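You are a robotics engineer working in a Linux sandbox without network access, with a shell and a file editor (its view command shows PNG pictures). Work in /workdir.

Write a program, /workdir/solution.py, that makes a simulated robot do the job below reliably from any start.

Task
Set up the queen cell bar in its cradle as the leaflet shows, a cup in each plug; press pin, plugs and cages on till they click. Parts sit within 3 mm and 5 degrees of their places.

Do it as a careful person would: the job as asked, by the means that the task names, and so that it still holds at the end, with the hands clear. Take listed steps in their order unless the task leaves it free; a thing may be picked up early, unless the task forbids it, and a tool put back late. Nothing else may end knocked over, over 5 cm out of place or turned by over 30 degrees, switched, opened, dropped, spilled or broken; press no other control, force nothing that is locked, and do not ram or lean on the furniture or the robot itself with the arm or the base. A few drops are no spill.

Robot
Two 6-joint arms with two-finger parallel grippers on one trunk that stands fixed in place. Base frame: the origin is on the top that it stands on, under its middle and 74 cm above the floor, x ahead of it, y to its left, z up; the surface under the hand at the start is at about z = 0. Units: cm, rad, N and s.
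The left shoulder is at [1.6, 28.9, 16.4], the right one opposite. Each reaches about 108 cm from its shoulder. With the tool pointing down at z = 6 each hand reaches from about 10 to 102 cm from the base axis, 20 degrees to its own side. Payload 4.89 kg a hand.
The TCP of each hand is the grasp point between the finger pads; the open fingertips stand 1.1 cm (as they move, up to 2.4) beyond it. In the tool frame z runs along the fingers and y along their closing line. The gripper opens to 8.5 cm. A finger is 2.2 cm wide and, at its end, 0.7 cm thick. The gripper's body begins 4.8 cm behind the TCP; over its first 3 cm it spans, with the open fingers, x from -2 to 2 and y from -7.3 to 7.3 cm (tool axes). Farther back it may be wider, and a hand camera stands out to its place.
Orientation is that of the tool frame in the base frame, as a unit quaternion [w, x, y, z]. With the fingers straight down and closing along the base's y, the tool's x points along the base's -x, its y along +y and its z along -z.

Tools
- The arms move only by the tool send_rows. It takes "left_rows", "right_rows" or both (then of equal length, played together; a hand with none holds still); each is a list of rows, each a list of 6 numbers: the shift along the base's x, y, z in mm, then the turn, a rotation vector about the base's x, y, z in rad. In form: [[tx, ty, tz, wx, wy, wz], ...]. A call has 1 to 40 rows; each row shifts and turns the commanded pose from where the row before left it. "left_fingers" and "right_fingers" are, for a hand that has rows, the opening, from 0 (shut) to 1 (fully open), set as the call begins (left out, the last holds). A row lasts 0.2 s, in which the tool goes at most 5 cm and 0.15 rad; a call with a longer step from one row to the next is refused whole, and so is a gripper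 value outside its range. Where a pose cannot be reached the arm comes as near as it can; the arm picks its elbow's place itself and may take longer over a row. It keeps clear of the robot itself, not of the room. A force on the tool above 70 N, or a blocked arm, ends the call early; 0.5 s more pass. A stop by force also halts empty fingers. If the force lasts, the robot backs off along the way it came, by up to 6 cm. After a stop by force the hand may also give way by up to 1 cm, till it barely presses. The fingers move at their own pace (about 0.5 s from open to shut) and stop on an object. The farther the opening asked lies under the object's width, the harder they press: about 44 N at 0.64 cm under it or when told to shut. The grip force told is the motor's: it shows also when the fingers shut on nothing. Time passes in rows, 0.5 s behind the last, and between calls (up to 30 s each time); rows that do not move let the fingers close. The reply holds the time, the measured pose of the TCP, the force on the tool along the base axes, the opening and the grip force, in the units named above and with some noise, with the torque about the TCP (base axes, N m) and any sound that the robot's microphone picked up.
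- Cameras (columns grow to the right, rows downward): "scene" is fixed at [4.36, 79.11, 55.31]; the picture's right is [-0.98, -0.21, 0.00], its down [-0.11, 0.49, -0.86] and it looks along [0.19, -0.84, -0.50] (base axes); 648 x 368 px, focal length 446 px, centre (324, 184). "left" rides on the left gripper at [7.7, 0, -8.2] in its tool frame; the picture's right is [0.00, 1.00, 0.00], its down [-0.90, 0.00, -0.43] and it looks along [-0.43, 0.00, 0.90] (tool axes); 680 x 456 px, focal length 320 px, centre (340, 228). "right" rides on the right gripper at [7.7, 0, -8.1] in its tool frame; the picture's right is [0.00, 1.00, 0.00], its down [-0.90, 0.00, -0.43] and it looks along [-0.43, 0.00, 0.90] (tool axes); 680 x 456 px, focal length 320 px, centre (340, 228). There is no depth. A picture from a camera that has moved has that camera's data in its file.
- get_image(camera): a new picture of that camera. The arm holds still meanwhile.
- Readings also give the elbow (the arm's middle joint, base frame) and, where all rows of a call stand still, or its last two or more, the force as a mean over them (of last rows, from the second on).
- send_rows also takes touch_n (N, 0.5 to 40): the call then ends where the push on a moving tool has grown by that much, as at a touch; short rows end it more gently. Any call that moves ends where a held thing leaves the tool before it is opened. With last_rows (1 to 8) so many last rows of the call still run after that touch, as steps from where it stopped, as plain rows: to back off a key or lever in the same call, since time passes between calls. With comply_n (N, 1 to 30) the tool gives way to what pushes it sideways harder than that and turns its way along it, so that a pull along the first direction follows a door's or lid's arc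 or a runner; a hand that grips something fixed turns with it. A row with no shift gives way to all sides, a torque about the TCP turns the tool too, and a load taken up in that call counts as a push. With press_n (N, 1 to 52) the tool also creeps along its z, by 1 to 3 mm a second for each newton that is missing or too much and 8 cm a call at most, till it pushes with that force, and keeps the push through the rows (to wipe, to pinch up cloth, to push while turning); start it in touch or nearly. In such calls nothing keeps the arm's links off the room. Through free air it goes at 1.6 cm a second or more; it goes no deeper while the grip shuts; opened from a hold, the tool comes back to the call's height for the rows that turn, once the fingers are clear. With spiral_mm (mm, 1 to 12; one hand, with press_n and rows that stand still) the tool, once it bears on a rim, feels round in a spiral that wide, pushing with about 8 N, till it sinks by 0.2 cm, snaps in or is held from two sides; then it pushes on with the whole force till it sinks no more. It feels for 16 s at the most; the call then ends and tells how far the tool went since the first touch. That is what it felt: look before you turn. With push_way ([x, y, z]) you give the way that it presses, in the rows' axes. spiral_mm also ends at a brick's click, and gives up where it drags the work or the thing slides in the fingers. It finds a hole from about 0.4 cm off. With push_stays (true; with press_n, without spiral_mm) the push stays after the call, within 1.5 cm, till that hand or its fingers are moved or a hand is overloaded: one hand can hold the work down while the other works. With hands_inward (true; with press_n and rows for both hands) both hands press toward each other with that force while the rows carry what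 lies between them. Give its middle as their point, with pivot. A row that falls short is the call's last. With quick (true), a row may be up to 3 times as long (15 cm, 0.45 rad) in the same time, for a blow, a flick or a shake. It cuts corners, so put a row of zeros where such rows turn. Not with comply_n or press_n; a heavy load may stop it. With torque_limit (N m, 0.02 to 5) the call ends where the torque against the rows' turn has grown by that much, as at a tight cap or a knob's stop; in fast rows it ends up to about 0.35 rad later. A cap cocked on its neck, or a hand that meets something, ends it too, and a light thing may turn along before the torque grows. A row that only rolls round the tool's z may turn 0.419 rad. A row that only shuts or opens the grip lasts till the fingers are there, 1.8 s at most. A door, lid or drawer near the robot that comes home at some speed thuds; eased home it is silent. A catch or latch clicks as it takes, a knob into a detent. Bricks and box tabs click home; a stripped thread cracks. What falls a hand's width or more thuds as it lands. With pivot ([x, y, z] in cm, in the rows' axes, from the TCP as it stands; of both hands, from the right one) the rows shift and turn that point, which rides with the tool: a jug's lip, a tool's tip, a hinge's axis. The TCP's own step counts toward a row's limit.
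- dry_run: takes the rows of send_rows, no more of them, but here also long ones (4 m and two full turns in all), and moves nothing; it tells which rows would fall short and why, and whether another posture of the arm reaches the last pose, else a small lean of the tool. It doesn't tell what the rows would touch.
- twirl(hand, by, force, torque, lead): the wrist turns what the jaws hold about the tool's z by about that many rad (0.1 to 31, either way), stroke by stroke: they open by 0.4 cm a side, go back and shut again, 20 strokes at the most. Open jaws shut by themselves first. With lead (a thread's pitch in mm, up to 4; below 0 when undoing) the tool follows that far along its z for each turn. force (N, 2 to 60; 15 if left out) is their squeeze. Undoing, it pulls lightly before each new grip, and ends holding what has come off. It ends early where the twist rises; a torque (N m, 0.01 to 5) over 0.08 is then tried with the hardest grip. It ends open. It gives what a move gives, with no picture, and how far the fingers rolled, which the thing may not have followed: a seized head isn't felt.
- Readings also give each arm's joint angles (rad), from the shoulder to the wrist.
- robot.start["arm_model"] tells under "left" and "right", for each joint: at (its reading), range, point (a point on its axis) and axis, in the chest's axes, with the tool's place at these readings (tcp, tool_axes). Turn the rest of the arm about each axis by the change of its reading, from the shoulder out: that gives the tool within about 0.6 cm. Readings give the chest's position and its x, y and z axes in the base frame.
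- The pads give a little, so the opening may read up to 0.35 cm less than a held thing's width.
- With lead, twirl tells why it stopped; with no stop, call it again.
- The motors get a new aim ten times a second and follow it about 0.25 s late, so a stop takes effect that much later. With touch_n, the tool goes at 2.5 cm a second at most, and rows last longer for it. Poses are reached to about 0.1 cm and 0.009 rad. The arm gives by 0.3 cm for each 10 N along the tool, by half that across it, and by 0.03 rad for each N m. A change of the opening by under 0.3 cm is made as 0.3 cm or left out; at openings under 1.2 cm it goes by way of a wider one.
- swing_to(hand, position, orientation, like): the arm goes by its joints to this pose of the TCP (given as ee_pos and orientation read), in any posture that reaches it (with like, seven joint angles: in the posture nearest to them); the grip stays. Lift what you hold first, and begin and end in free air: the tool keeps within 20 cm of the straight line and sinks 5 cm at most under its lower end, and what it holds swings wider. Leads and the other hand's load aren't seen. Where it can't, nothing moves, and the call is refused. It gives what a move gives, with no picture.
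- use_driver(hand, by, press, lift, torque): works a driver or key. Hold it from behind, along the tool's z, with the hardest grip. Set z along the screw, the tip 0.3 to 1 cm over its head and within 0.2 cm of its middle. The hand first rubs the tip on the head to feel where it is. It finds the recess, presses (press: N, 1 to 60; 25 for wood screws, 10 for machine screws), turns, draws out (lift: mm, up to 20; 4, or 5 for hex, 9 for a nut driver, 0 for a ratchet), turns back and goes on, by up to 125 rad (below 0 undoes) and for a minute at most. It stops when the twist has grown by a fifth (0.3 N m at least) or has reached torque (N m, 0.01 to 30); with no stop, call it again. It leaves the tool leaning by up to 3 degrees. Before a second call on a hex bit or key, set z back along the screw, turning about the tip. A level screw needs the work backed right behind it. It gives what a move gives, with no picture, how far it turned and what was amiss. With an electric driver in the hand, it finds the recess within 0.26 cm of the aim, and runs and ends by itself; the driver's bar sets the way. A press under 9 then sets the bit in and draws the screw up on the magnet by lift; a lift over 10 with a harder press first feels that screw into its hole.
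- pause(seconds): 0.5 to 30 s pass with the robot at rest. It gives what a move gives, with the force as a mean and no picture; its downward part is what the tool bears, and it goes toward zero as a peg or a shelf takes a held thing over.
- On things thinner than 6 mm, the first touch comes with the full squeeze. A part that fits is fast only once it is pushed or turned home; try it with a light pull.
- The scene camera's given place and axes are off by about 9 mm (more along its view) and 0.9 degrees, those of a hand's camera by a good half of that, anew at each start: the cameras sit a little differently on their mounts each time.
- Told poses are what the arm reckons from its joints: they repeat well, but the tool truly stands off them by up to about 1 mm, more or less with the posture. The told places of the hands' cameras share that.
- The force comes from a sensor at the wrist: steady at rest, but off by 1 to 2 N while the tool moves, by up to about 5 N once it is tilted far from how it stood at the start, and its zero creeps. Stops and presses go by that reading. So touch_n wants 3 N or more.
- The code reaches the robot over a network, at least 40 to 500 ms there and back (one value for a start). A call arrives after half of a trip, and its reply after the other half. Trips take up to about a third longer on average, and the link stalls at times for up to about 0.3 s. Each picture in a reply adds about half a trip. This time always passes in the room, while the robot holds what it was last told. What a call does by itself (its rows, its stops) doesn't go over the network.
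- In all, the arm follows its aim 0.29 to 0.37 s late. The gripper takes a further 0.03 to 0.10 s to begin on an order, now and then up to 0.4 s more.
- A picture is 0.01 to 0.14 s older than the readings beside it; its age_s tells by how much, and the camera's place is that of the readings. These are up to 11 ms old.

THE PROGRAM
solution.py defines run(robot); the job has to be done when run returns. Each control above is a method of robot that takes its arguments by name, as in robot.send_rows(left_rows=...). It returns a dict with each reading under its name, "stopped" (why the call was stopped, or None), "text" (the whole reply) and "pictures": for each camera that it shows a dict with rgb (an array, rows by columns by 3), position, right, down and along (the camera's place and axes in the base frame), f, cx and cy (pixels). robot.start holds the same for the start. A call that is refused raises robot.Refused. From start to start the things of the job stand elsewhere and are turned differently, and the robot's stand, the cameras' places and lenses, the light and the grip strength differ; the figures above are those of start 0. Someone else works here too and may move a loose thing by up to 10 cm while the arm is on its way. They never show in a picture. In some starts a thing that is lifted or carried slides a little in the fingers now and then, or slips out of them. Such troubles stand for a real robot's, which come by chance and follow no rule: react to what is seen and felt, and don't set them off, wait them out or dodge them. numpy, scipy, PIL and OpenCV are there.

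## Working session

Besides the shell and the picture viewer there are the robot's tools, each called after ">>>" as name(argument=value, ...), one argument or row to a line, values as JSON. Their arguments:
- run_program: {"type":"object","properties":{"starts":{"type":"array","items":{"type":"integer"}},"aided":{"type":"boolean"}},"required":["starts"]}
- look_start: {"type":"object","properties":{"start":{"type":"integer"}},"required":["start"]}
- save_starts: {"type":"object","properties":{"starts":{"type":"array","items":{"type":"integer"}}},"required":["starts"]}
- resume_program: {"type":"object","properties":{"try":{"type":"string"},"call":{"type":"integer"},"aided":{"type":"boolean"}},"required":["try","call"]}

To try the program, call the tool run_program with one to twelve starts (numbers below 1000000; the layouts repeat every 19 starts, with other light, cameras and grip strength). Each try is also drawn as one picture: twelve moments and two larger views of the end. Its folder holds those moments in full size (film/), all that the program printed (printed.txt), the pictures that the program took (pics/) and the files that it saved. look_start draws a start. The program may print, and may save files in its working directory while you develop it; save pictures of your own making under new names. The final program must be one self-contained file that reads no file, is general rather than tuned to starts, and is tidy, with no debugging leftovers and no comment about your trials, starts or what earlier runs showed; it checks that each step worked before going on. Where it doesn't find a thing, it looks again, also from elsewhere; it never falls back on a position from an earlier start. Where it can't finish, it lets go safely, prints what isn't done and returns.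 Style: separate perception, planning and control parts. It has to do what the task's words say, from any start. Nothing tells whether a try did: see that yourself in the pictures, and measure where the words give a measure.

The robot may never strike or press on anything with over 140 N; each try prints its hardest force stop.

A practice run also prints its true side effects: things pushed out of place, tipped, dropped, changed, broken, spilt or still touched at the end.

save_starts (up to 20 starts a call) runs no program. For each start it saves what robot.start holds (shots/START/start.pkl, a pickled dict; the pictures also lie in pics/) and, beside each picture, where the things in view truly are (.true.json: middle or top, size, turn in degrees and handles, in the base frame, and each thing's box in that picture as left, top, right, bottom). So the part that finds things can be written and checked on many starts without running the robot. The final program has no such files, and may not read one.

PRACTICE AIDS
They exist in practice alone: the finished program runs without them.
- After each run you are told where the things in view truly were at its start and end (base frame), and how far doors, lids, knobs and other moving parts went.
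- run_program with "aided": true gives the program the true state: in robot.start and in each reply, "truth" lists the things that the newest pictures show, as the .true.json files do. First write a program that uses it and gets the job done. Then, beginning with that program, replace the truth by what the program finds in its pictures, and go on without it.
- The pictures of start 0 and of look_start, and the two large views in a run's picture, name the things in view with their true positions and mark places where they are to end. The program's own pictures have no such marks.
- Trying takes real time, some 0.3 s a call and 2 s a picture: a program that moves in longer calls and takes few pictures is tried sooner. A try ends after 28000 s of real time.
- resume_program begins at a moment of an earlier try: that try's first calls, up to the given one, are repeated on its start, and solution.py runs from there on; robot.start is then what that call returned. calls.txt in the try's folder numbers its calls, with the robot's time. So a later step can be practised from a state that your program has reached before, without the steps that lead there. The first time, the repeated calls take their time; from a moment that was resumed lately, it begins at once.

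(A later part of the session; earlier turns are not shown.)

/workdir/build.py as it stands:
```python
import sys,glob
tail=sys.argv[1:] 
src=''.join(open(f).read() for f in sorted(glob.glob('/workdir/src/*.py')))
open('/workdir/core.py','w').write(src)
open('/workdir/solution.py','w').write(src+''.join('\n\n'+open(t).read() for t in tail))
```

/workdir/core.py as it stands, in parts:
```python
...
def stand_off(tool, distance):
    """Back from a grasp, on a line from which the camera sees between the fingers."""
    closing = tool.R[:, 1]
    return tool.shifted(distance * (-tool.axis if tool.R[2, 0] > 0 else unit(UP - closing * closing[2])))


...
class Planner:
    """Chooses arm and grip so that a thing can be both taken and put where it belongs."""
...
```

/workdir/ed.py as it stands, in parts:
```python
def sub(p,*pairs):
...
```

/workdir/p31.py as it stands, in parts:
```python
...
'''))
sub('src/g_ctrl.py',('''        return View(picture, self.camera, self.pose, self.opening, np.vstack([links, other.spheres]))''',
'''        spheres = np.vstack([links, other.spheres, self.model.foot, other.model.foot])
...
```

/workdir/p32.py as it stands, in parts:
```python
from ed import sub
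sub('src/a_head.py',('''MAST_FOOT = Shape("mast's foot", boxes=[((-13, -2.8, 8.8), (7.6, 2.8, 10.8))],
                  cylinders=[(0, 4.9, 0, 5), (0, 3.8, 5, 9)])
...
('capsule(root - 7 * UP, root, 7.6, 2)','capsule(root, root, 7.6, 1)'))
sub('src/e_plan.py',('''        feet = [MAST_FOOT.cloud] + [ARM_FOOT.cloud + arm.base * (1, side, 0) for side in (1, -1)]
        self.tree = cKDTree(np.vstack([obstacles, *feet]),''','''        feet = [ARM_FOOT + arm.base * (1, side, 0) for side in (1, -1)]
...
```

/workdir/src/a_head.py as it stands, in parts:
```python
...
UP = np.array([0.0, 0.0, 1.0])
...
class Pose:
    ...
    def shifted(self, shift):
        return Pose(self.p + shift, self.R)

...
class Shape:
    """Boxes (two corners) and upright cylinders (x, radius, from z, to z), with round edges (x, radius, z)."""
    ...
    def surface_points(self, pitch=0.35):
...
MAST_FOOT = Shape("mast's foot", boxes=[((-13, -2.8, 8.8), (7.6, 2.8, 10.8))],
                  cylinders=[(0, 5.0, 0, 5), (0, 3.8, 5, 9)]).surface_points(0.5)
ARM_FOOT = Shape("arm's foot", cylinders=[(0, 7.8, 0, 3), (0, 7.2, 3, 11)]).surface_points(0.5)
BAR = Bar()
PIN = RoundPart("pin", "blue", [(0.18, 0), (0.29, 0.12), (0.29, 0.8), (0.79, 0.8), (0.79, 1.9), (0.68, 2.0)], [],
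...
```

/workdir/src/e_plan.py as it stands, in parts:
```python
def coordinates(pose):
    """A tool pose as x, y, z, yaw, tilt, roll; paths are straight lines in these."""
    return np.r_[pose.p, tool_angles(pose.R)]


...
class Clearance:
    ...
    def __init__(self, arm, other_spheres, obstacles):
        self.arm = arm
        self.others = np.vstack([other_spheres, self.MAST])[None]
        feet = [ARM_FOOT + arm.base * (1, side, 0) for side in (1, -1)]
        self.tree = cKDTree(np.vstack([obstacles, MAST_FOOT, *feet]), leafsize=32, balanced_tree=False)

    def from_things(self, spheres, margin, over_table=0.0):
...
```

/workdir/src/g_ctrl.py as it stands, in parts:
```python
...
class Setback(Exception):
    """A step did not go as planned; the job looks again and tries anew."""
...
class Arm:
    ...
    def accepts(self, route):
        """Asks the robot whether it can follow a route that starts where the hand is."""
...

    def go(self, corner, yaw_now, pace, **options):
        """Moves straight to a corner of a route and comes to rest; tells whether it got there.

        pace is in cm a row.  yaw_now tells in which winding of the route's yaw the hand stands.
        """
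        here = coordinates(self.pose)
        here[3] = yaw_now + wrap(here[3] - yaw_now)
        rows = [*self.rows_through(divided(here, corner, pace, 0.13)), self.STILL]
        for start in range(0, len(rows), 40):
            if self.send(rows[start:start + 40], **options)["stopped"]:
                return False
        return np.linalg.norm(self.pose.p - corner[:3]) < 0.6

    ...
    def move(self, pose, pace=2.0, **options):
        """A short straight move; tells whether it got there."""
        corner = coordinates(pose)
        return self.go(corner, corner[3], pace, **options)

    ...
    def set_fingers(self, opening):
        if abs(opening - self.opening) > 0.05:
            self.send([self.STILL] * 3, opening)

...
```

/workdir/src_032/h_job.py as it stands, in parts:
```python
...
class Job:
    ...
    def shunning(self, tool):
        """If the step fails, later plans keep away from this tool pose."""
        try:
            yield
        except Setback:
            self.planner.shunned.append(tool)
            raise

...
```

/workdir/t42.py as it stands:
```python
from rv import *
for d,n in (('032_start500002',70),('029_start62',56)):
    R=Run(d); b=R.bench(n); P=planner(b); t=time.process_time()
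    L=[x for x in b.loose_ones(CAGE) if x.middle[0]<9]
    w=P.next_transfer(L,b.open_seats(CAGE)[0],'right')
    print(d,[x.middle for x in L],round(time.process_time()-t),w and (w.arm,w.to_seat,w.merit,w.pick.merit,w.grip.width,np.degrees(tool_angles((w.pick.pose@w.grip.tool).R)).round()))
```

```bash
cd /workdir && cat src/h_job.py
```

```text
# =============================================================================
# The job
# =============================================================================

class Job:
    """Looks over the bench, then fills the seats in the leaflet's order, checking each step."""

    STEPS = (BAR, PIN, PLUG, CUP, CAGE)
    TRIES_PER_SEAT = 16
    SURVEY_HEIGHT = 41.0
    # Views of the cradle for a right hand: yaw, tilt, distance, and the point aimed at along the cradle.
    CALIBRATION = ((0, 0.445, 22, 0), (0, 0, 15, 9), (-1.4, 0, 17, -8), (1.5, 0.9, 19, 8),
                   (2.6, 0.3, 20, -3), (-0.6, 0.6, 14, -10), (1.2, -0.2, 18, 0))

    def __init__(self, robot):
        readings = dict(robot.start)
        self.arms = {name: Arm(robot, name, readings) for name in ("left", "right")}
        self.arm = self.arms["left"]  # the arm that is out; the other one rests
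        self.bench = self.planner = None
        self.held = None  # shape and grip of what the hand carries
        self.is_check_due = False  # whether something may have upset what is in the cradle
        grid = np.array(offsets(x=np.arange(8, 80, 2.0), y=np.arange(-84, 84, 2.0)))[:, :2]
        self.keep_out = np.column_stack([grid, np.where(grid[:, 0] > 50, Bench.TALL_CLUTTER, 5)])

    # ---- moving about

    def other(self, arm):
        return next(other for other in self.arms.values() if other is not arm)

    def clearance(self, arm):
        return Clearance(arm.model, self.other(arm).spheres, self.bench.obstacles() if self.bench else self.keep_out)

    def drive(self, arm, goal):
        load = None
        if self.held and arm is self.arm:
            shape, grip = self.held
            load = grip.load(shape)
        for route in itertools.islice(Router(self.clearance(arm), arm.opening, load).routes(arm.pose, goal), 8):
            if arm.accepts(route):
                return arm.follow(route)
        raise Setback(f"the {arm.name} arm has no free way")

    def park(self, arm):
        if not arm.is_resting:
            self.drive(arm, arm.rest_pose)

    def can_narrow(self, opening):
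        """Whether the fingers can close to this opening where they are without meeting a thing."""
        clearance = self.clearance(self.arm)
        return all(clearance.along([self.arm.pose], width)[0] > Planner.LEAST_ROOM
                   for width in np.linspace(opening, self.arm.opening, 5))

    def travel(self, name, goal, opening=None):
        """Brings one hand to a pose, with the other arm parked."""
        self.park(self.other(self.arms[name]))
        self.arm = self.arms[name]
        if opening is not None and opening < self.arm.opening and self.can_narrow(opening):
            self.arm.set_fingers(opening)
        self.drive(self.arm, goal)
        if opening is not None:
            self.arm.set_fingers(opening)

    # ---- looking

    def view(self):
        return self.arm.view(self.other(self.arm))

    def look(self):
        view = self.view()
        self.bench.take_in(view)
        return view

    def views_from(self, name, poses):
        """Pictures from those of the poses that the hand can safely take."""
        views = []
        for pose in poses:
            self.park(self.other(self.arms[name]))
            room, body = self.clearance(self.arms[name]).along([pose], FULL_OPENING)
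            if room > 0.5 and body > 0:
                with contextlib.suppress(Setback):
                    self.travel(name, pose, FULL_OPENING)
                    views.append(self.view())
        return views

    def look_at(self, point, distance, angles):
        """A picture of a place by whichever hand gets there well; None if neither does."""
        options = self.planner.viewpoints(point, distance, angles, FULL_OPENING)
        for _, name, pose in sorted(options, key=lambda row: -row[0] - 0.4 * (row[1] == self.arm.name))[:4]:
            with contextlib.suppress(Setback):
                self.travel(name, pose, FULL_OPENING)
                return self.look()
        return None

    def look_round(self, point, distance):
        """Yields pictures of a place: from above, then aslant from four sides."""
        bearings = self.bench.cradle.yaw + np.radians((55, 235, 125, 305))
        for angles in (from_above(), *map(aslant, bearings)):
            if view := self.look_at(point, distance, angles):
                yield view

    def overview(self, shift):
        views = []
        for name, stations in (("left", (32, 4)), ("right", (-42, -15))):
            poses = [Pose((x, y + shift, self.SURVEY_HEIGHT) - tool_axes(0, tilt) @ CAMERA_MOUNT.p, tool_axes(0, tilt))
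                     for y in stations for x, tilt in ((28, 0.445), (38, 0))]
            views += self.views_from(name, poses)
        return views

    def calibrate_hand(self, name, cradle):
        side, views = self.arms[name].model.mirror[1], []
        for swing in (0, 0.5, -0.5):
            views += self.views_from(name, [
                viewpoint(cradle.apply(np.array([side * along, 0, 2])), distance, side * yaw + swing, tilt)
                for yaw, tilt, distance, along in self.CALIBRATION])
            if len(views) >= 5:
                pose, support = calibrate(views, cradle)
                if support > 0.5:
                    return pose, views
        raise Setback(f"the {name} camera could not be matched to the cradle")

    def survey(self):
        """Finds the cradle, calibrates both cameras on it, and maps the bench."""
        for arm in self.arms.values():
            arm.move(arm.pose.shifted(max(0, 36 - arm.pose.p[2]) * UP), 4.0)
        wide, cradle = [], None
        for shift in (0, 9, -9):
            wide += self.overview(shift)
            if wide and (cradle := find_cradle(wide)):
                break
        else:
            raise Setback("the cradle was not found")
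        if leaflet := find_leaflet(wide):
            self.keep_out[:, 2] = 5
            self.keep_out = np.vstack([self.keep_out, leaflet.cloud, leaflet.cloud - (2, 0, 0)])
        poses, close = zip(*(self.calibrate_hand(name, cradle) for name in ("right", "left")))
        cradle = level_pose(*(poses[0].p + poses[1].p) / 2, poses[0].yaw + wrap(poses[1].yaw - poses[0].yaw) / 2)
        for pose, views in zip(poses, close):
            views[0].camera.lift = views[0].camera.lift + cradle.p - pose.p
        self.bench = Bench(cradle, find_leaflet(wide))
        resting = {name: arm.model.spheres(arm.rest_pose, FULL_OPENING) for name, arm in self.arms.items()}
        self.planner = Planner({name: arm.model for name, arm in self.arms.items()}, resting, self.bench)
        if bar := find_bar(wide):
            self.bench.enter(bar)
        for view in wide + close[0] + close[1]:
            self.bench.take_in(view)

    def search_round(self, shape, point, count, pictures=5):
        """Looks at a place from ever more sides till so many loose things of a kind are known; tells if they are."""
        point, views = point * (1, 1, 0) + UP, []
        distance, reach = {BAR: (32, 30), CAGE: (28, 20)}.get(shape, (24, 16))
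        around = itertools.islice(self.look_round(point, distance), pictures)
        while len(self.bench.loose_ones(shape)) < count:
            if not (view := next(around, None)):
                return False
            views.append(view)
            if len(views) >= 3 and len(self.bench.loose_ones(shape)) < count:
                if thing := find_anyhow(views, shape, point, reach, self.bench):
                    self.bench.enter(thing)
        return True

    def track_down(self, shape, point, count):
        """Searches where a thing was last known to be, and along the cradle if that is near."""
        places = [point]
        if self.bench.from_cradle(point) < 10:
            places += sorted(self.bench.cradle_places(), key=lambda place: np.linalg.norm(place - point))
        return any(self.search_round(shape, place, count) for place in places)

    def search(self, shape):
        """Looks for a thing all over the bench: from above, then from all sides."""
        grid = [np.array([x, y, 0.0]) for x, ys in ((20, range(-66, 67, 22)), (44, range(66, -67, -22))) for y in ys]
        self.bench.mirages.clear()
        for pictures, places in ((1, grid), (5, self.bench.cradle_places() + grid)):
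            if any(self.search_round(shape, place, 1, pictures) for place in places):
                return
        raise Unfinished(f"no loose {shape.name} can be found")

    def inspect(self, shape, seat):
        """Sees a thing in its seat, with more looks if the first leaves doubt; None if it is not there."""
        sightings = []
        for sighting in self.bar_sightings(seat) if shape is BAR else self.part_sightings(shape, seat):
            if sighting.support > 0.45 and (sighting.is_in(seat) or shape.clicks):
                return sighting
            sightings.append(sighting)
        return max((sighting for sighting in sightings if sighting.support > 0.4),
                   key=lambda sighting: sighting.support, default=None)

    def part_sightings(self, shape, seat):
        across = (self.look_at(seat.p + UP, 17, aslant(self.bench.cradle.yaw + side * np.pi / 2)) for side in (1, -1))
        for view in filter(None, itertools.chain([self.view()], across)):
            yield locate_seated(view, Thing(shape, seat), view.blocked)

    def bar_sightings(self, seat):
        others = [thing for thing in self.bench.things if thing.shape is not BAR]
        views = []
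        for view in self.look_round(seat.p, 26):
            views.append(view)
            if len(views) >= 3:
                yield locate_freely(views, Thing(BAR, seat), others)

    # ---- handling

    def confirm(self, old):
        """Looks at a thing from the stand-off and returns it as it lies now."""
        count = len(self.bench.loose_ones(old.shape))
        view = self.look()
        if thing := self.bench.confirmed(view, old):
            return thing
        self.track_down(old.shape, old.middle, count)
        raise Setback("it is not where it was seen")

    def take(self, transfer):
        shape, grip, planned = transfer.thing.shape, transfer.grip, transfer.thing.pose
        grasp = transfer.pick.pose @ grip.tool
        with self.shunning(grasp):
            self.travel(transfer.arm, stand_off(grasp, Planner.STAND_OFF), transfer.pick.opening)
        thing = self.confirm(transfer.thing)
        pose = thing.pose @ planned.inverse() @ transfer.pick.pose
        stop = self.planner.best_stop(self.planner.clearance_at(transfer.arm, thing), shape, [pose], grip)
        if not pose.is_near(transfer.pick.pose, 1.5, 0.25) or not stop or stop.merit < transfer.pick.merit - 1:
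            raise Setback("it lies otherwise than planned for")
        grasp = pose @ grip.tool
        self.arm.set_fingers(stop.opening)
        self.arm.move(stand_off(grasp, 4.0))
        try:
            with self.shunning(grasp):
                self.arm.close_on(grasp, grip.width, shape.squeeze)
        except Setback:
            self.arm.back_off(stop.opening)
            self.look()
            raise
        self.bench.loose.remove(thing)
        self.held = shape, Grip(pose.inverse() @ self.arm.pose, grip.width)

    @contextlib.contextmanager
    def shunning(self, tool):
        """If the step fails, later plans keep away from this tool pose."""
        try:
            yield
        except Setback:
            self.planner.shunned.append(tool)
            raise

    def check_grip(self, tolerance):
        """Sees how the thing sits in the fingers now; a slide within the tolerance is left to the touch."""
        shape, grip = self.held
        if not self.arm.holds(grip.width, shape.squeeze):
            raise Setback("it left the fingers")
        sighting = locate_held(self.view(), Thing(shape, self.arm.pose @ grip.tool.inverse()))
        if sighting.support > 0.35 and np.linalg.norm(sighting.offset * (1, 0, 0.7, 0, 2, 0)) > tolerance:
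            grip = Grip(sighting.thing.pose.inverse() @ self.arm.pose, grip.width)
            self.held = shape, grip
        return grip

    def hover_over(self, stop, height, clearance, tolerance=0.35):
        """Carries the held thing over a stop and sets it straight there; returns the stop as it is now to be."""
        shape, grip = self.held
        for _ in range(3):
            tool = stop.pose @ grip.tool
            with self.shunning(tool):
                self.travel(self.arm.name, tool.shifted(height * UP))
            grip = self.check_grip(tolerance)
            stop = (self.planner.best_stop(clearance, shape, [stop.pose], grip)
                    or self.planner.best_stop(clearance, shape, Planner.spun(shape, stop.pose), grip))
            if not stop:
                break
            hover = (stop.pose @ grip.tool).shifted(height * UP)
            if self.arm.pose.is_near(hover, 0.8, 0.12):
                self.arm.move(hover)
                return stop
        raise Setback("it cannot be put there as it is held")

    def set_down(self, stop):
        stop = self.hover_over(stop, Planner.LIFT, self.planner.clearance(self.arm.name))
        shape, grip = self.held
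        self.arm.move((stop.pose @ grip.tool).shifted(0.8 * UP), 1.0)
        self.arm.move((stop.pose @ grip.tool).shifted(-0.4 * UP), 0.15, touch_n=3)
        self.arm.back_off(stop.opening)
        self.held = None
        thing = Thing(shape, stop.pose)
        if shape is BAR or not thing.is_on_table:  # it may have tipped over
            self.track_down(shape, thing.middle, len(self.bench.loose_ones(shape)) + 1)
        else:
            self.bench.enter(thing)
            self.look()

    def insert(self, stop, seat):
        """Puts the held thing into its seat and lets go; returns whether it clicked."""
        shape = self.held[0]
        clearance = self.planner.clearance(self.arm.name, seat=Thing(shape, seat))
        for tolerance in (0.35, 0.12, 0.12):
            stop = self.hover_over(stop, shape.hover, clearance, tolerance)
            home = (stop.pose @ self.held[1].tool).shifted(-shape.short * UP)
            is_in = self.arm.press_home(home, shape)
            if not (self.arm.clicked or self.arm.holds(self.held[1].width, shape.squeeze)):
                raise Setback("it left the fingers")
            if is_in:
                self.arm.back_off(stop.opening)
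                self.held = None
                return self.arm.clicked
            self.arm.move(self.arm.pose.shifted((home.p[2] + shape.hover - self.arm.pose.p[2]) * UP), 1.0)
        self.planner.shunned.append(home)
        raise Setback("it did not find its seat")

    def press_on(self, thing, seat):
        """Presses a part that stands in its seat the rest of the way; returns whether it is home."""
        for name, home in self.planner.pressing_poses(thing, seat, self.arm.name):
            with contextlib.suppress(Setback):
                self.travel(name, home.shifted(Planner.STAND_OFF * UP), 0.0)
                height = self.arm.press_on(home, (25, 34, 42) if thing.shape.clicks else (thing.shape.press,))
                return self.arm.clicked if thing.shape.clicks else height < 0.12
        return False

    def seat(self, transfer, seat):
        """Puts the held thing into its seat and makes sure that it is home."""
        shape = transfer.thing.shape
        clicked = self.insert(transfer.place, seat)
        placed = Thing(shape, seat)
        self.bench.seated.append(placed)
        if shape.clicks and clicked:
            return
        sighting = self.inspect(shape, seat)
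        if sighting and (sighting.is_in(seat) and not shape.clicks or shape is not BAR and self.press_on(placed, seat)):
            return
        self.bench.seated.remove(placed)
        if sighting:
            self.bench.enter(sighting.thing)
            raise Setback("it is not home yet")
        self.track_down(shape, seat.p, len(self.bench.loose_ones(shape)) + 1)
        raise Setback("it is not seen in its seat")

    def carry_out(self, transfer, seat):
        thing = transfer.thing
        lift = max(Planner.LIFT, thing.shape.hover) if self.bench.seat_under(thing) else Planner.LIFT
        self.take(transfer)
        if not self.arm.move(self.arm.pose.shifted(lift * UP)):
            raise Setback("lifting it was cut short")
        if transfer.to_seat:
            self.seat(transfer, seat)
        else:
            self.set_down(transfer.place)

    # ---- putting things right

    def recover(self):
        """After a setback: sets down what the hand still holds, or finds where it fell."""
        self.is_check_due |= self.bench.from_cradle(self.arm.pose.p) < 5 and bool(self.held)
        if not self.held:
            return
        shape, grip = self.held
        is_held = self.arm.holds(grip.width, shape.squeeze)
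        if is_held and (stop := self.planner.way_to_table(self.arm.name, shape, grip)):
            with contextlib.suppress(Setback):
                return self.set_down(stop)
        point = (self.arm.pose @ grip.tool.inverse()).apply(shape.middle)
        self.held = None
        self.is_check_due |= self.bench.from_cradle(point) < 10
        if self.arm.opening > grip.width - min(0.45, 0.6 * shape.squeeze):
            self.arm.move(self.arm.pose.shifted((1.0 - self.arm.pose.p[2]) * UP), 0.5, touch_n=4)
            self.arm.back_off(self.arm.opening + 1.0)
        self.find_fallen(shape, point)

    def find_fallen(self, shape, point):
        """Searches for a fallen thing, keeping the hand higher than it can stand."""
        height = 14.0 if shape is CAGE else 9.0
        with contextlib.suppress(Setback):
            self.drive(self.arm, self.arm.pose.shifted(max(0, height + 5 - self.arm.pose.p[2]) * UP))
        with self.bench.fenced_off(point, min(height, self.arm.pose.p[2] - 4)):
            self.track_down(shape, point, len(self.bench.loose_ones(shape)) + 1)

    def press_in_place(self, thing):
        """Presses a loose part home if it stands in its seat; tells whether that was done."""
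        seat = self.bench.seat_under(thing)
        if not seat or not self.press_on(thing, seat):
            return False
        self.bench.loose.remove(thing)
        self.bench.seated.append(Thing(thing.shape, seat))
        return True

    def check_cups(self):
        """Nothing holds a cup fast, so those that no cage covers are looked at again."""
        for cup in self.bench.uncovered_cups():
            sighting = self.inspect(CUP, cup.pose)
            if not sighting or not sighting.is_in(cup.pose):
                self.bench.seated.remove(cup)
                if sighting:
                    self.bench.enter(sighting.thing)
                else:
                    self.track_down(CUP, cup.middle, len(self.bench.loose_ones(CUP)) + 1)

    def check_bar(self):
        """Tells whether the bar lies flat in the cradle.  If not, it is pressed down or, while bare, set anew."""
        bar, *parts = self.bench.seated
        for may_press in (True, False):
            sighting = self.inspect(BAR, bar.pose)
            if sighting and sighting.is_in(bar.pose):
                return True
            if not parts:
                self.bench.seated.clear()
                self.track_down(BAR, bar.middle, 1)
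                break
            if may_press:
                self.press_on(parts[0], parts[0].pose)
        return False

    # ---- the steps

    def advance(self, shape, seat):
        """One try at a seat, or one move that prepares it.  What lies loose on the cradle comes first."""
        strays = self.bench.strays()[:1]
        if strays and self.press_in_place(strays[0]):
            return
        if self.is_check_due and self.bench.seated and not strays:
            self.is_check_due = False
            self.check_bar()
            return self.check_cups()
        if not strays and not self.bench.loose_ones(shape):
            return self.search(shape)
        things = strays or self.bench.loose_ones(shape)
        if things[0].shape is shape:
            transfer = self.planner.next_transfer(things, seat, self.arm.name)
        else:
            transfer = self.planner.putting_aside(things[0])
        if not transfer:
            count = len(self.bench.loose_ones(things[0].shape))
            self.bench.loose.remove(things[0])
            self.track_down(things[0].shape, things[0].middle, count)
            raise Setback("no hand has room to take it")
        self.carry_out(transfer, seat)

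    def open_seats(self):
        return [(shape, seat) for shape in self.STEPS for seat in self.bench.open_seats(shape)]

    def assemble(self):
        fewest, tries = np.inf, 0
        while seats := self.open_seats():
            shape, seat = seats[0]
            if len(seats) < fewest:
                fewest, tries = len(seats), 0
                self.planner.shunned.clear()
            if (tries := tries + 1) > self.TRIES_PER_SEAT:
                raise Unfinished(f"a {shape.name} could not be seated")
            try:
                self.advance(shape, seat)
            except Setback as setback:
                print(f"While seating a {shape.name}: {setback}.")
                self.recover()
        if not self.check_bar():
            raise Unfinished("the bar is not seen to lie flat in its cradle")

    def clear_hands(self):
        for arm in (self.arm, self.other(self.arm)):
            try:
                self.park(arm)
            except Setback:
                arm.move(arm.pose.shifted(8 * UP), 0.5, touch_n=6)

    def left_undone(self):
        counts = {shape: len(self.bench.open_seats(shape)) if self.bench else len(Bench.places(shape))
                  for shape in self.STEPS}
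        return [f"{count} x {shape.name}" for shape, count in counts.items() if count]


def run(robot):
    job = Job(robot)
    try:
        job.survey()
        job.assemble()
        outcome = "The cell bar is set up."
    except (Setback, Unfinished) as reason:
        outcome = f"Stopped: {reason}.  Not seated: {', '.join(job.left_undone()) or 'nothing'}."
    job.clear_hands()
    print(outcome)
```

```bash
cd /workdir && cat rec.py rv.py ed.py; ls runs | tail -12; for d in runs/035_*; do echo $d; grep -c "body" $d/log.txt; done; sed -n 1,30p runs/035_start13/printed.txt | cut -c1-200
```

```text
# development recorder (never part of the final program)
import pickle,time,sys
np.set_printoptions(suppress=True,linewidth=200,precision=2)
_run=run
def _pk(t): return (getattr(t.shape,'name','leaflet'),t.pose.p,t.pose.R,t.detail)
def run(robot):
    LOG=open('log.txt','w'); REC=open('rec.pkl','wb'); S=dict(n=0,truth=None,job=None,t=0)
    def log(*a): print(*a,file=LOG,flush=True)
    def rec(**k): pickle.dump(k,REC); REC.flush()
    class Proxy:
        Refused=robot.Refused; start=robot.start
        def send_rows(s,**k):
            r=robot.send_rows(**k); h='left' if 'left_rows' in k else 'right'; S['t']=r['time_s']
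            o={a:b for a,b in k.items() if 'rows' not in a}
            if o or r['stopped'] or r.get('heard') or 'leant' in r['text']:
                ex={a:b for a,b in r.items() if 'went' in a or a=='heard' or 'leant' in a or 'reach' in a}
                log('    send',r['time_s'],h,o,'->',r[h+'_ee_pos'],'F',r[h+'_ft_force'],'w',r[h+'_opening'],r[h+'_grasp_force'],ex,(r['stopped'] or '')[:110].replace('the force on the tool changed by as much as was asked; the commanded pose now lies on','TOUCH'))
            return r
        def dry_run(s,**k):
            r=robot.dry_run(**k)
            if 'fall short' in r['text']: log('    DRY refused',r['text'][:300])
            return r
        def get_image(s,**k):
            r=robot.get_image(**k); S['n']+=1; S['truth']=r.get('truth'); S['pic']={a:b for a,b in r['pictures'][k['camera']].items() if a!='rgb'}; return r
    G=globals(); NM={'bar':'cell bar','cup':'cell cup','plug':'cup plug','cage':'queen cage','pin':'year pin'}
    def true(t):
        T=[x for x in S['truth'] or [] if x['name']==NM[t.shape.name]]
        if not T: return ''
        x=min(T,key=lambda x:np.linalg.norm(x['centre']-t.middle)); return f"err {(t.pose.apply(.9*UP) if t.shape is BAR else t.middle)-x['centre']} true {x['centre']} yaw {x['yaw']} tilt {x['tilt']}"
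    def wrapf(obj,name,after=None,before=None):
        d=G if obj is None else None; f=G[name] if obj is None else getattr(obj,name)
        def g(*a,**k):
            if before: before(*a,**k)
            t=time.process_time(); r=f(*a,**k)
            if after: after(r,time.process_time()-t,*a,**k)
            return r
        if obj is None: G[name]=g
        else: setattr(obj,name,g)
    def a_view(v,dt,arm,o):
        v.n=S['n']; rec(kind='view',n=v.n,hand=arm.name,pic=S['pic'],tool=(v.tool.p,v.tool.R),opening=v.opening,spheres=v.robot_spheres,truth=S['truth'],t=S['t'],
            cam=(v.camera.correction.p,v.camera.correction.R,v.camera.lift,v.camera.table_tone))
    wrapf(Arm,'view',a_view)
    for nm in ('locate_resting','locate_held','locate_seated'):
        def a_loc(s,dt,v,t,*a,nm=nm):
            if sys._getframe(2).f_code.co_name in ('likeliest','<listcomp>','<genexpr>'): return
            log(f'  {nm} #{v.n} {t.shape.name} off {s.offset} sup {s.support:.2f} ev {s.evidence:.2f} st {s.thing.stance} {dt:.1f}s',true(s.thing),'GUESS '+true(t).split('true')[0] if nm=='locate_held' else ''); rec(kind=nm,n=v.n,thing=_pk(t),found=_pk(s.thing),support=s.support,offset=s.offset)
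        wrapf(None,nm,a_loc)
    def a_in(r,dt,b,v,*a): rec(kind='bench',n=v.n,fixed=[_pk(t) for t in b.fixed],loose=[_pk(t) for t in b.loose],seated=[_pk(t) for t in b.seated],bare=np.packbits(b.bare),covered=np.packbits(b.covered))
    wrapf(Bench,'take_in',a_in)
    def ang(p): return np.degrees(tool_angles(p.R)).round()[:2]
    def a_plan(w,dt,P,things,seat,arm):
        shape=things[0].shape
        log(f'PLAN t={S["t"]} {shape.name} seat {seat.p} loose {len(P.bench.loose_ones(shape))}/{len(P.bench.loose)} {dt:.1f}s',w and f'{w.arm} {"seat" if w.to_seat else "RELOC"} at {w.thing.middle} st {w.thing.stance} m={w.merit:.2f} g={w.grip.merit:.2f} w={w.grip.width} pick {ang(w.pick.pose@w.grip.tool)} {w.pick.merit:.2f} o={w.pick.opening:.1f} place {ang(w.place.pose@w.grip.tool)} {w.place.merit:.2f} o={w.place.opening:.1f}')
    wrapf(Planner,'next_transfer',a_plan)
    wrapf(None,'calibrate',lambda r,dt,V,c:log('calibrate',len(V),r[0].p,round(np.degrees(r[0].yaw),2),round(r[1],2),'corr',V[0].camera.correction.p,'lift',V[0].camera.lift))
    wrapf(Arm,'press_home',lambda r,dt,a,home,*x:log(f'  press_home {x[0].name} ok={r} h={a.pose.p[2]-home.p[2]:.2f} clicked={a.clicked} lateral {(a.pose.p-home.p)[:2]}'))
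    wrapf(Arm,'press_on',lambda r,dt,a,home,*x:log(f'  press_on h={r:.2f} clicked={a.clicked}'))
    wrapf(Job,'search',before=lambda j,s:log('SEARCH ALL',s.name))
    wrapf(Job,'search_round',lambda r,dt,j,s,p,c,n=5:log('  search_round',s.name,p,c,n,'->',r,'#%d'%S['n'],[f'{t.middle} st {t.stance} {true(t)}' for t in j.bench.loose_ones(s)[-1:]]))
    wrapf(Job,'find_fallen',before=lambda j,s,p:log('FALLEN',s.name,p,'#%d'%S['n']))
    wrapf(Job,'check_bar',lambda r,dt,j:log('check_bar',r,'#%d'%S['n']))
    wrapf(Job,'check_cups',lambda r,dt,j:log('check_cups',len(j.bench.uncovered_cups()),'#%d'%S['n']))
    def a_any(t,dt,V,shape,point,reach,b):
        log(f'  find_anyhow {shape.name} {[v.n for v in V]} {dt:.0f}s',t and f'{t.middle} axis {t.pose.axis} {true(t)}'); rec(kind='anyhow',n=V[-1].n,views=[v.n for v in V],point=point,shape=shape.name,found=t and _pk(t))
    wrapf(None,'find_anyhow',a_any)
    def a_free(s,dt,V,t,o):
        if sys._getframe(2).f_code.co_name=='bar_sightings': log(f'  bar seen {[v.n for v in V]} off {s.offset} sup {s.support:.2f} in={s.is_in(t.pose)} rise {s.thing.cloud[:,2].max()-t.cloud[:,2].max():.2f}',true(s.thing))
    wrapf(None,'locate_freely',a_free)
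    for nm in ('putting_aside','righting','clearing','turning'): wrapf(Planner,nm,lambda w,dt,P,t,*a,nm=nm:log('  '+nm,t.shape.name,t.middle,t.pose.axis,f'{dt:.0f}s',w and f'{w.arm} m={w.merit:.2f} to {w.place.pose.p} {w.place.pose.axis}'))
    wrapf(Job,'survey',lambda r,dt,j:log('survey done',S['t'],sorted(t.shape.name for t in j.bench.loose)))
    init=Setback.__init__
    def sb(s,m): init(s,m); log('SETBACK',S['t'],'#%d'%S['n'],m)
    Setback.__init__=sb
    _run(Proxy()); log('END',S['t'],S['n'],'cpu',round(time.process_time()))
from devlib import *
SH={s.name:s for s in (BAR,PIN,PLUG,CUP,CAGE,CRADLE)}; SH['leaflet']=LEAFLET
def th(t): return Thing(SH[t[0]],Pose(t[1],t[2]),t[3])
class Run:
    def __init__(s,d):
        s.d=d='/workdir/runs/'+d; s.R=[]
        f=open(d+'/rec.pkl','rb')
        while True:
            try: s.R.append(pickle.load(f))
            except Exception: break
        s.files=[x for x in sorted(glob.glob(d+'/pics/*.png'),key=lambda x:int(os.path.basename(x).split('_')[0])) if not os.path.basename(x).startswith('000')]
        s.V={r['n']:r for r in s.R if r['kind']=='view'}
    def view(s,n):
        r=s.V[n]; last=[x for x in s.V.values() if x['hand']==r['hand']][-1]['cam']
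        c=Camera(); c.correction=Pose(last[0],last[1]); c.lift=last[2]; c.table_tone=last[3]
        rgb=cv2.imread(s.files[n-1])[:,:,::-1].copy()
        v=View(dict(r['pic'],rgb=rgb),c,Pose(*r['tool']),r['opening'],r['spheres']); v.rgb=rgb; v.truth=r['truth']; v.n=n; return v
    def kind(s,k): return [r for r in s.R if r['kind']==k]
    def bench(s,n):
        r=[r for r in s.kind('bench') if r['n']<=n][-1]; F=[th(t) for t in r['fixed']]
        b=Bench(F[0].pose,F[1] if len(F)>1 else None); b.loose=[th(t) for t in r['loose']]; b.seated=[th(t) for t in r['seated']]
        sh=b.bare.shape
        if len(r["bare"])*8>=sh[0]*sh[1]: b.bare,b.covered=(np.unpackbits(r[k])[:sh[0]*sh[1]].reshape(sh)>0 for k in('bare','covered'))
        return b
def planner(b): return Planner(KIN,{h:k.spheres(k.pose_at(1,-.3,1.1),8.5) for h,k in KIN.items()},b)
def label(im,t): cv2.putText(im,t,(3,14),0,.5,(0,255,255),1); return im
def auto(v,things,size=360):
    w=max(30,min(220,.75*v.scale_at(things[0].middle)*max(2.5,getattr(things[0].shape,'length',29)))); return zoom(v,things,w=w,s=size/2/w)
if __name__=='__main__':
    R=Run(sys.argv[1]); ims=[]
    for n in map(int,sys.argv[2:]):
        v=R.view(abs(n)); L=[r for r in R.R if r['kind'].startswith('locate') and r['n']==n]
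        if L: ims+=[label(auto(v,[th(L[0]['thing'])],456),f'#{n} guess'),label(auto(v,[th(L[0]['found'])],456),f"fit {L[0]['support']:.2f}")]
        else: ims.append(label(bgr(v),f'#{abs(n)}'))
    mont(ims,'v/m.jpg',min(len(ims),4 if ims[0].shape[1]<500 else 3))
def sub(p,*pairs):
    p='/workdir/'+p; s=open(p).read()
    for a,b in pairs:
        if isinstance(a,tuple):
            assert s.count(a[0])==1,(p,a[0],s.count(a[0])); i=s.index(a[0]); j=s.index(a[1],i+1) if a[1] else len(s); s=s[:i]+b+s[j:]
        else:
            assert s.count(a)==1,(p,a,s.count(a)); s=s.replace(a,b)
    open(p,'w').write(s)
034_start16
034_start17
034_start2
034_start7
035_start0
035_start1
035_start11
035_start13
035_start2
035_start4
035_start6
035_start9
runs/035_start0
6
runs/035_start1
4
runs/035_start11
9
runs/035_start13
87
runs/035_start2
8
runs/035_start4
16
runs/035_start6
0
runs/035_start9
26
PUT cage [ 5.  -5.5  1.5] gap 1.2 yaw-bearing 100
PUT failed cup [2.6 5.9 0.8] the right arm has no free way
PUT pin [ 15.2 -37.7   0.8] gap 1.8 yaw-bearing -27
PUT failed plug [15.9 40.2  1.1] the left arm has no free way
While seating a pin: lifting it was cut short.
While seating a pin: the fingers met something on their way in.
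While seating a pin: the left arm has no free way.
While seating a pin: the fingers met something on their way in.
While seating a pin: the left arm has no free way.
While seating a pin: lifting it was cut short.
While seating a pin: the left arm has no free way.
While seating a pin: lifting it was cut short.
While seating a pin: lifting it was cut short.
While seating a pin: the fingers met something on their way in.
While seating a pin: the left arm has no free way.
While seating a pin: the fingers met something on their way in.
While seating a pin: the left arm has no free way.
While seating a pin: the fingers met something on their way in.
While seating a pin: the left arm has no free way.
While seating a pin: the fingers met something on their way in.
Stopped: a pin could not be seated.  Not seated: 1 x pin, 4 x plug, 4 x cup, 4 x cage.
```

```bash
cd /workdir && for s in 0 1 11 2 4 9; do echo == $s; grep -E "DRY|PLAN|SETBACK" runs/035_start$s/log.txt | cut -c1-170 | awk '/DRY/{n++; last=$0; next} {if(n){print "  "n" x "last; n=0}; print}' | grep -B1 -A1 " x " ; done | head -70
```

```text
== 0
  5 x     DRY refused left hand would fall short: row 36, 37 (row 36: the arm would meet the robot's body; short by 1.3 cm and 0.035 rad; no clear posture reaches the last pose
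SETBACK 337.2 #29 the left arm has no free way
== 1
SETBACK 434.0 #51 lifting it was cut short
  4 x     DRY refused right hand would fall short: row 1, 2, 3, 4, 5, 6, 7, 8, 9, 10, 11, 12, 13, 14, 15, 16, 17 (row 1: the arm would meet the robot's body; short by 5.6 cm an
PLAN t=449.9 pin seat [ 37.52 -19.94   2.8 ] loose 1/13 0.4s right seat at [26.16 12.35  0.79] st 0 m=1.81 g=-0.98 w=1.58 pick [-44. -30.] 1.50 o=2.9 place [-90.  60.] 1.
== 11
  1 x     DRY refused right hand would fall short: row 7 (row 7: the arm would meet the robot's body; short by 0.3 cm and 0.017 rad; no clear posture reaches the last pose from
SETBACK 218.5 #26 it lies otherwise than planned for
  8 x     DRY refused right hand would fall short: row 23, 24 (row 23: the arm would meet the robot's body; short by 3.4 cm and 0.035 rad; no clear posture reaches the last pos
SETBACK 257.4 #27 the right arm has no free way
== 2
  8 x     DRY refused right hand would fall short: row 17, 18 (row 17: the arm would meet the robot's body; short by 0.8 cm and 0.052 rad; no clear posture reaches the last pos
SETBACK 164.9 #23 the right arm has no free way
== 4
  8 x     DRY refused right hand would fall short: row 14, 15 (row 14: the arm would meet the robot's body; short by 3.3 cm and 0.07 rad; no clear posture reaches the last pose
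SETBACK 202.5 #25 the right arm has no free way
  8 x     DRY refused right hand would fall short: row 22, 23 (row 22: the arm would meet the robot's body; short by 2.7 cm and 0.035 rad; no clear posture reaches the last pos
SETBACK 241.5 #28 the right arm has no free way
== 9
  8 x     DRY refused right hand would fall short: row 22 (row 22: the arm would meet the robot's body; short by 0.6 cm and 0.0 rad; no clear posture reaches the last pose from
SETBACK 167.5 #22 the right arm has no free way
--
PLAN t=1060.6 cage seat [37.53  3.51  3.6 ] loose 2/2 0.3s right seat at [ 15.59 -35.01   1.5 ] st 0 m=2.72 g=-0.09 w=2.86 pick [-74. -45.] 0.86 o=4.2 place [45. 45.] 1.9
  8 x     DRY refused right hand would fall short: row 21, 22 (row 21: the arm would meet the robot's body; short by 1.1 cm and 0.035 rad; no clear posture reaches the last pos
SETBACK 1060.6 #86 the right arm has no free way
--
PLAN t=1071.5 cage seat [37.53  3.51  3.6 ] loose 2/2 0.5s right seat at [ 15.58 -34.99   1.5 ] st 0 m=1.22 g=-0.09 w=2.86 pick [-74. -45.] -0.64 o=4.2 place [45. 45.] 1.
  8 x     DRY refused right hand would fall short: row 21, 22 (row 21: the arm would meet the robot's body; short by 1.1 cm and 0.035 rad; no clear posture reaches the last pos
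SETBACK 1071.5 #88 the right arm has no free way
```

```bash
cd /workdir && cp src_032/d_kin.py src/d_kin.py && cp src_032/g_ctrl.py src/g_ctrl.py && cat > p33.py <<'EOF'
from ed import sub
sub('src/a_head.py',('''ARM_FOOT = Shape("arm's foot", cylinders=[(0, 7.8, 0, 3), (0, 7.2, 3, 11)]).surface_points(0.5)\n''',''))
sub('src/e_plan.py',
('''        feet = [ARM_FOOT + arm.base * (1, side, 0) for side in (1, -1)]
        self.tree = cKDTree(np.vstack([obstacles, MAST_FOOT, *feet]), leafsize=32, balanced_tree=False)
''','''        self.tree = cKDTree(np.vstack([obstacles, MAST_FOOT]), leafsize=32, balanced_tree=False)
'''))
sub('src/g_ctrl.py',
('''    def go(self, corner, yaw_now, pace, **options):
''','''    def can_pass(self, poses):
        """Asks the robot whether the hand can go through some poses close by."""
        route = np.array([coordinates(pose) for pose in (self.pose, *poses)])
        route[:, 3] = np.unwrap(route[:, 3])
        return self.accepts(route)

    def go(self, corner, yaw_now, pace, **options):
'''))
sub('src/h_job.py',
('''        self.arm.set_fingers(stop.opening)
        self.arm.move(stand_off(grasp, 4.0))
''','''        self.arm.set_fingers(stop.opening)
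        with self.shunning(grasp):
            if not self.arm.can_pass([grasp, grasp.shifted(Planner.LIFT * UP)]):
                raise Setback("the hand would come too near the robot")
        self.arm.move(stand_off(grasp, 4.0))
'''))
EOF
python p33.py && diff -r src_032 src; sed -n 255,280p src/a_head.py; python build.py && time python t42.py
```

```text
diff -r src_032/a_head.py src/a_head.py
272a273,274
> MAST_FOOT = Shape("mast's foot", boxes=[((-13, -2.8, 8.8), (7.6, 2.8, 10.8))],
>                   cylinders=[(0, 5.0, 0, 5), (0, 3.8, 5, 9)]).surface_points(0.5)
diff -r src_032/e_plan.py src/e_plan.py
21c21
<     MAST = np.array([(-0.15 * z, 0, z, 6.0) for z in range(2, 70, 4)])
---
>     MAST = np.array([(-0.15 * z, 0, z, min(z / 4, 6.0)) for z in range(12, 70, 3)])
27c27
<         self.tree = cKDTree(obstacles, leafsize=32, balanced_tree=False)
---
>         self.tree = cKDTree(np.vstack([obstacles, MAST_FOOT]), leafsize=32, balanced_tree=False)
diff -r src_032/g_ctrl.py src/g_ctrl.py
77a78,83
>     def can_pass(self, poses):
>         """Asks the robot whether the hand can go through some poses close by."""
>         route = np.array([coordinates(pose) for pose in (self.pose, *poses)])
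>         route[:, 3] = np.unwrap(route[:, 3])
>         return self.accepts(route)
> 
diff -r src_032/h_job.py src/h_job.py
224a225,227
>         with self.shunning(grasp):
>             if not self.arm.can_pass([grasp, grasp.shifted(Planner.LIFT * UP)]):
>                 raise Setback("the hand would come too near the robot")
        """Which points lie behind the leaflet or are lost against its print."""
        slopes = (points - eye) @ self.faces[:, :3].T + 1e-9
        cuts = (1.2 - self.faces[:, 3] - self.faces[:, :3] @ eye) / slopes
        return np.where(slopes < 0, cuts, 0).max(1) < np.where(slopes > 0, cuts, np.inf).min(1)


def cradle_boxes():
    boxes = [((-16.96, -3.78, 0.25), (16.96, 3.78, 1.0)), ((-14.54, -0.99, 1.0), (14.54, 0.99, 2.6))]
    for end in (1, -1):
        spans = [((14.54, -2.16), (15.95, 2.16)), ((12.62, 1.3), (14.54, 2.16)), ((12.62, -2.16), (14.54, -1.3))]
        for (x0, y0), (x1, y1) in spans:
            boxes.append(((min(end * x0, end * x1), y0, 1.0), (max(end * x0, end * x1), y1, 3.43)))
    return boxes


LEAFLET = Leaflet()
CRADLE = Shape("cradle", boxes=cradle_boxes(), pitch=0.6)
RAIL_TOP = 2.6
MAST_FOOT = Shape("mast's foot", boxes=[((-13, -2.8, 8.8), (7.6, 2.8, 10.8))],
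                  cylinders=[(0, 5.0, 0, 5), (0, 3.8, 5, 9)]).surface_points(0.5)
BAR = Bar()
PIN = RoundPart("pin", "blue", [(0.18, 0), (0.29, 0.12), (0.29, 0.8), (0.79, 0.8), (0.79, 1.9), (0.68, 2.0)], [],
                band=(0.8, 1.9), floor=0.45, home=0.2, hover=3.0, squeeze=1.58, press=17, clicks=True,
                stances=(LYING, INVERTED), short=0.45)
PLUG = RoundPart("plug", "cream",
                 [(0.68, 0), (0.8, 0.12), (0.8, 0.7), (1.05, 0.7), (1.05, 1.55), (0.8, 1.55), (0.8, 2.2)],
032_start500002 [array([ 7.551, -2.775,  1.5  ])] 20 ('left', False, np.float64(2.5116432210510746), np.float64(1.6122298496201868), 7.22, array([-47.,  46.,   0.]))
029_start62 [array([ 8.424, -6.746,  1.5  ])] 8 ('right', False, np.float64(3.684982073211981), np.float64(1.4931557257106387), 2.86, array([-96.,  15.,  -0.]))
real	0m29.224s
user	0m27.881s
sys	0m1.361s
```

```bash
cd /workdir && python build.py exp_tight.py rec.py
```

```text
(no output)
```

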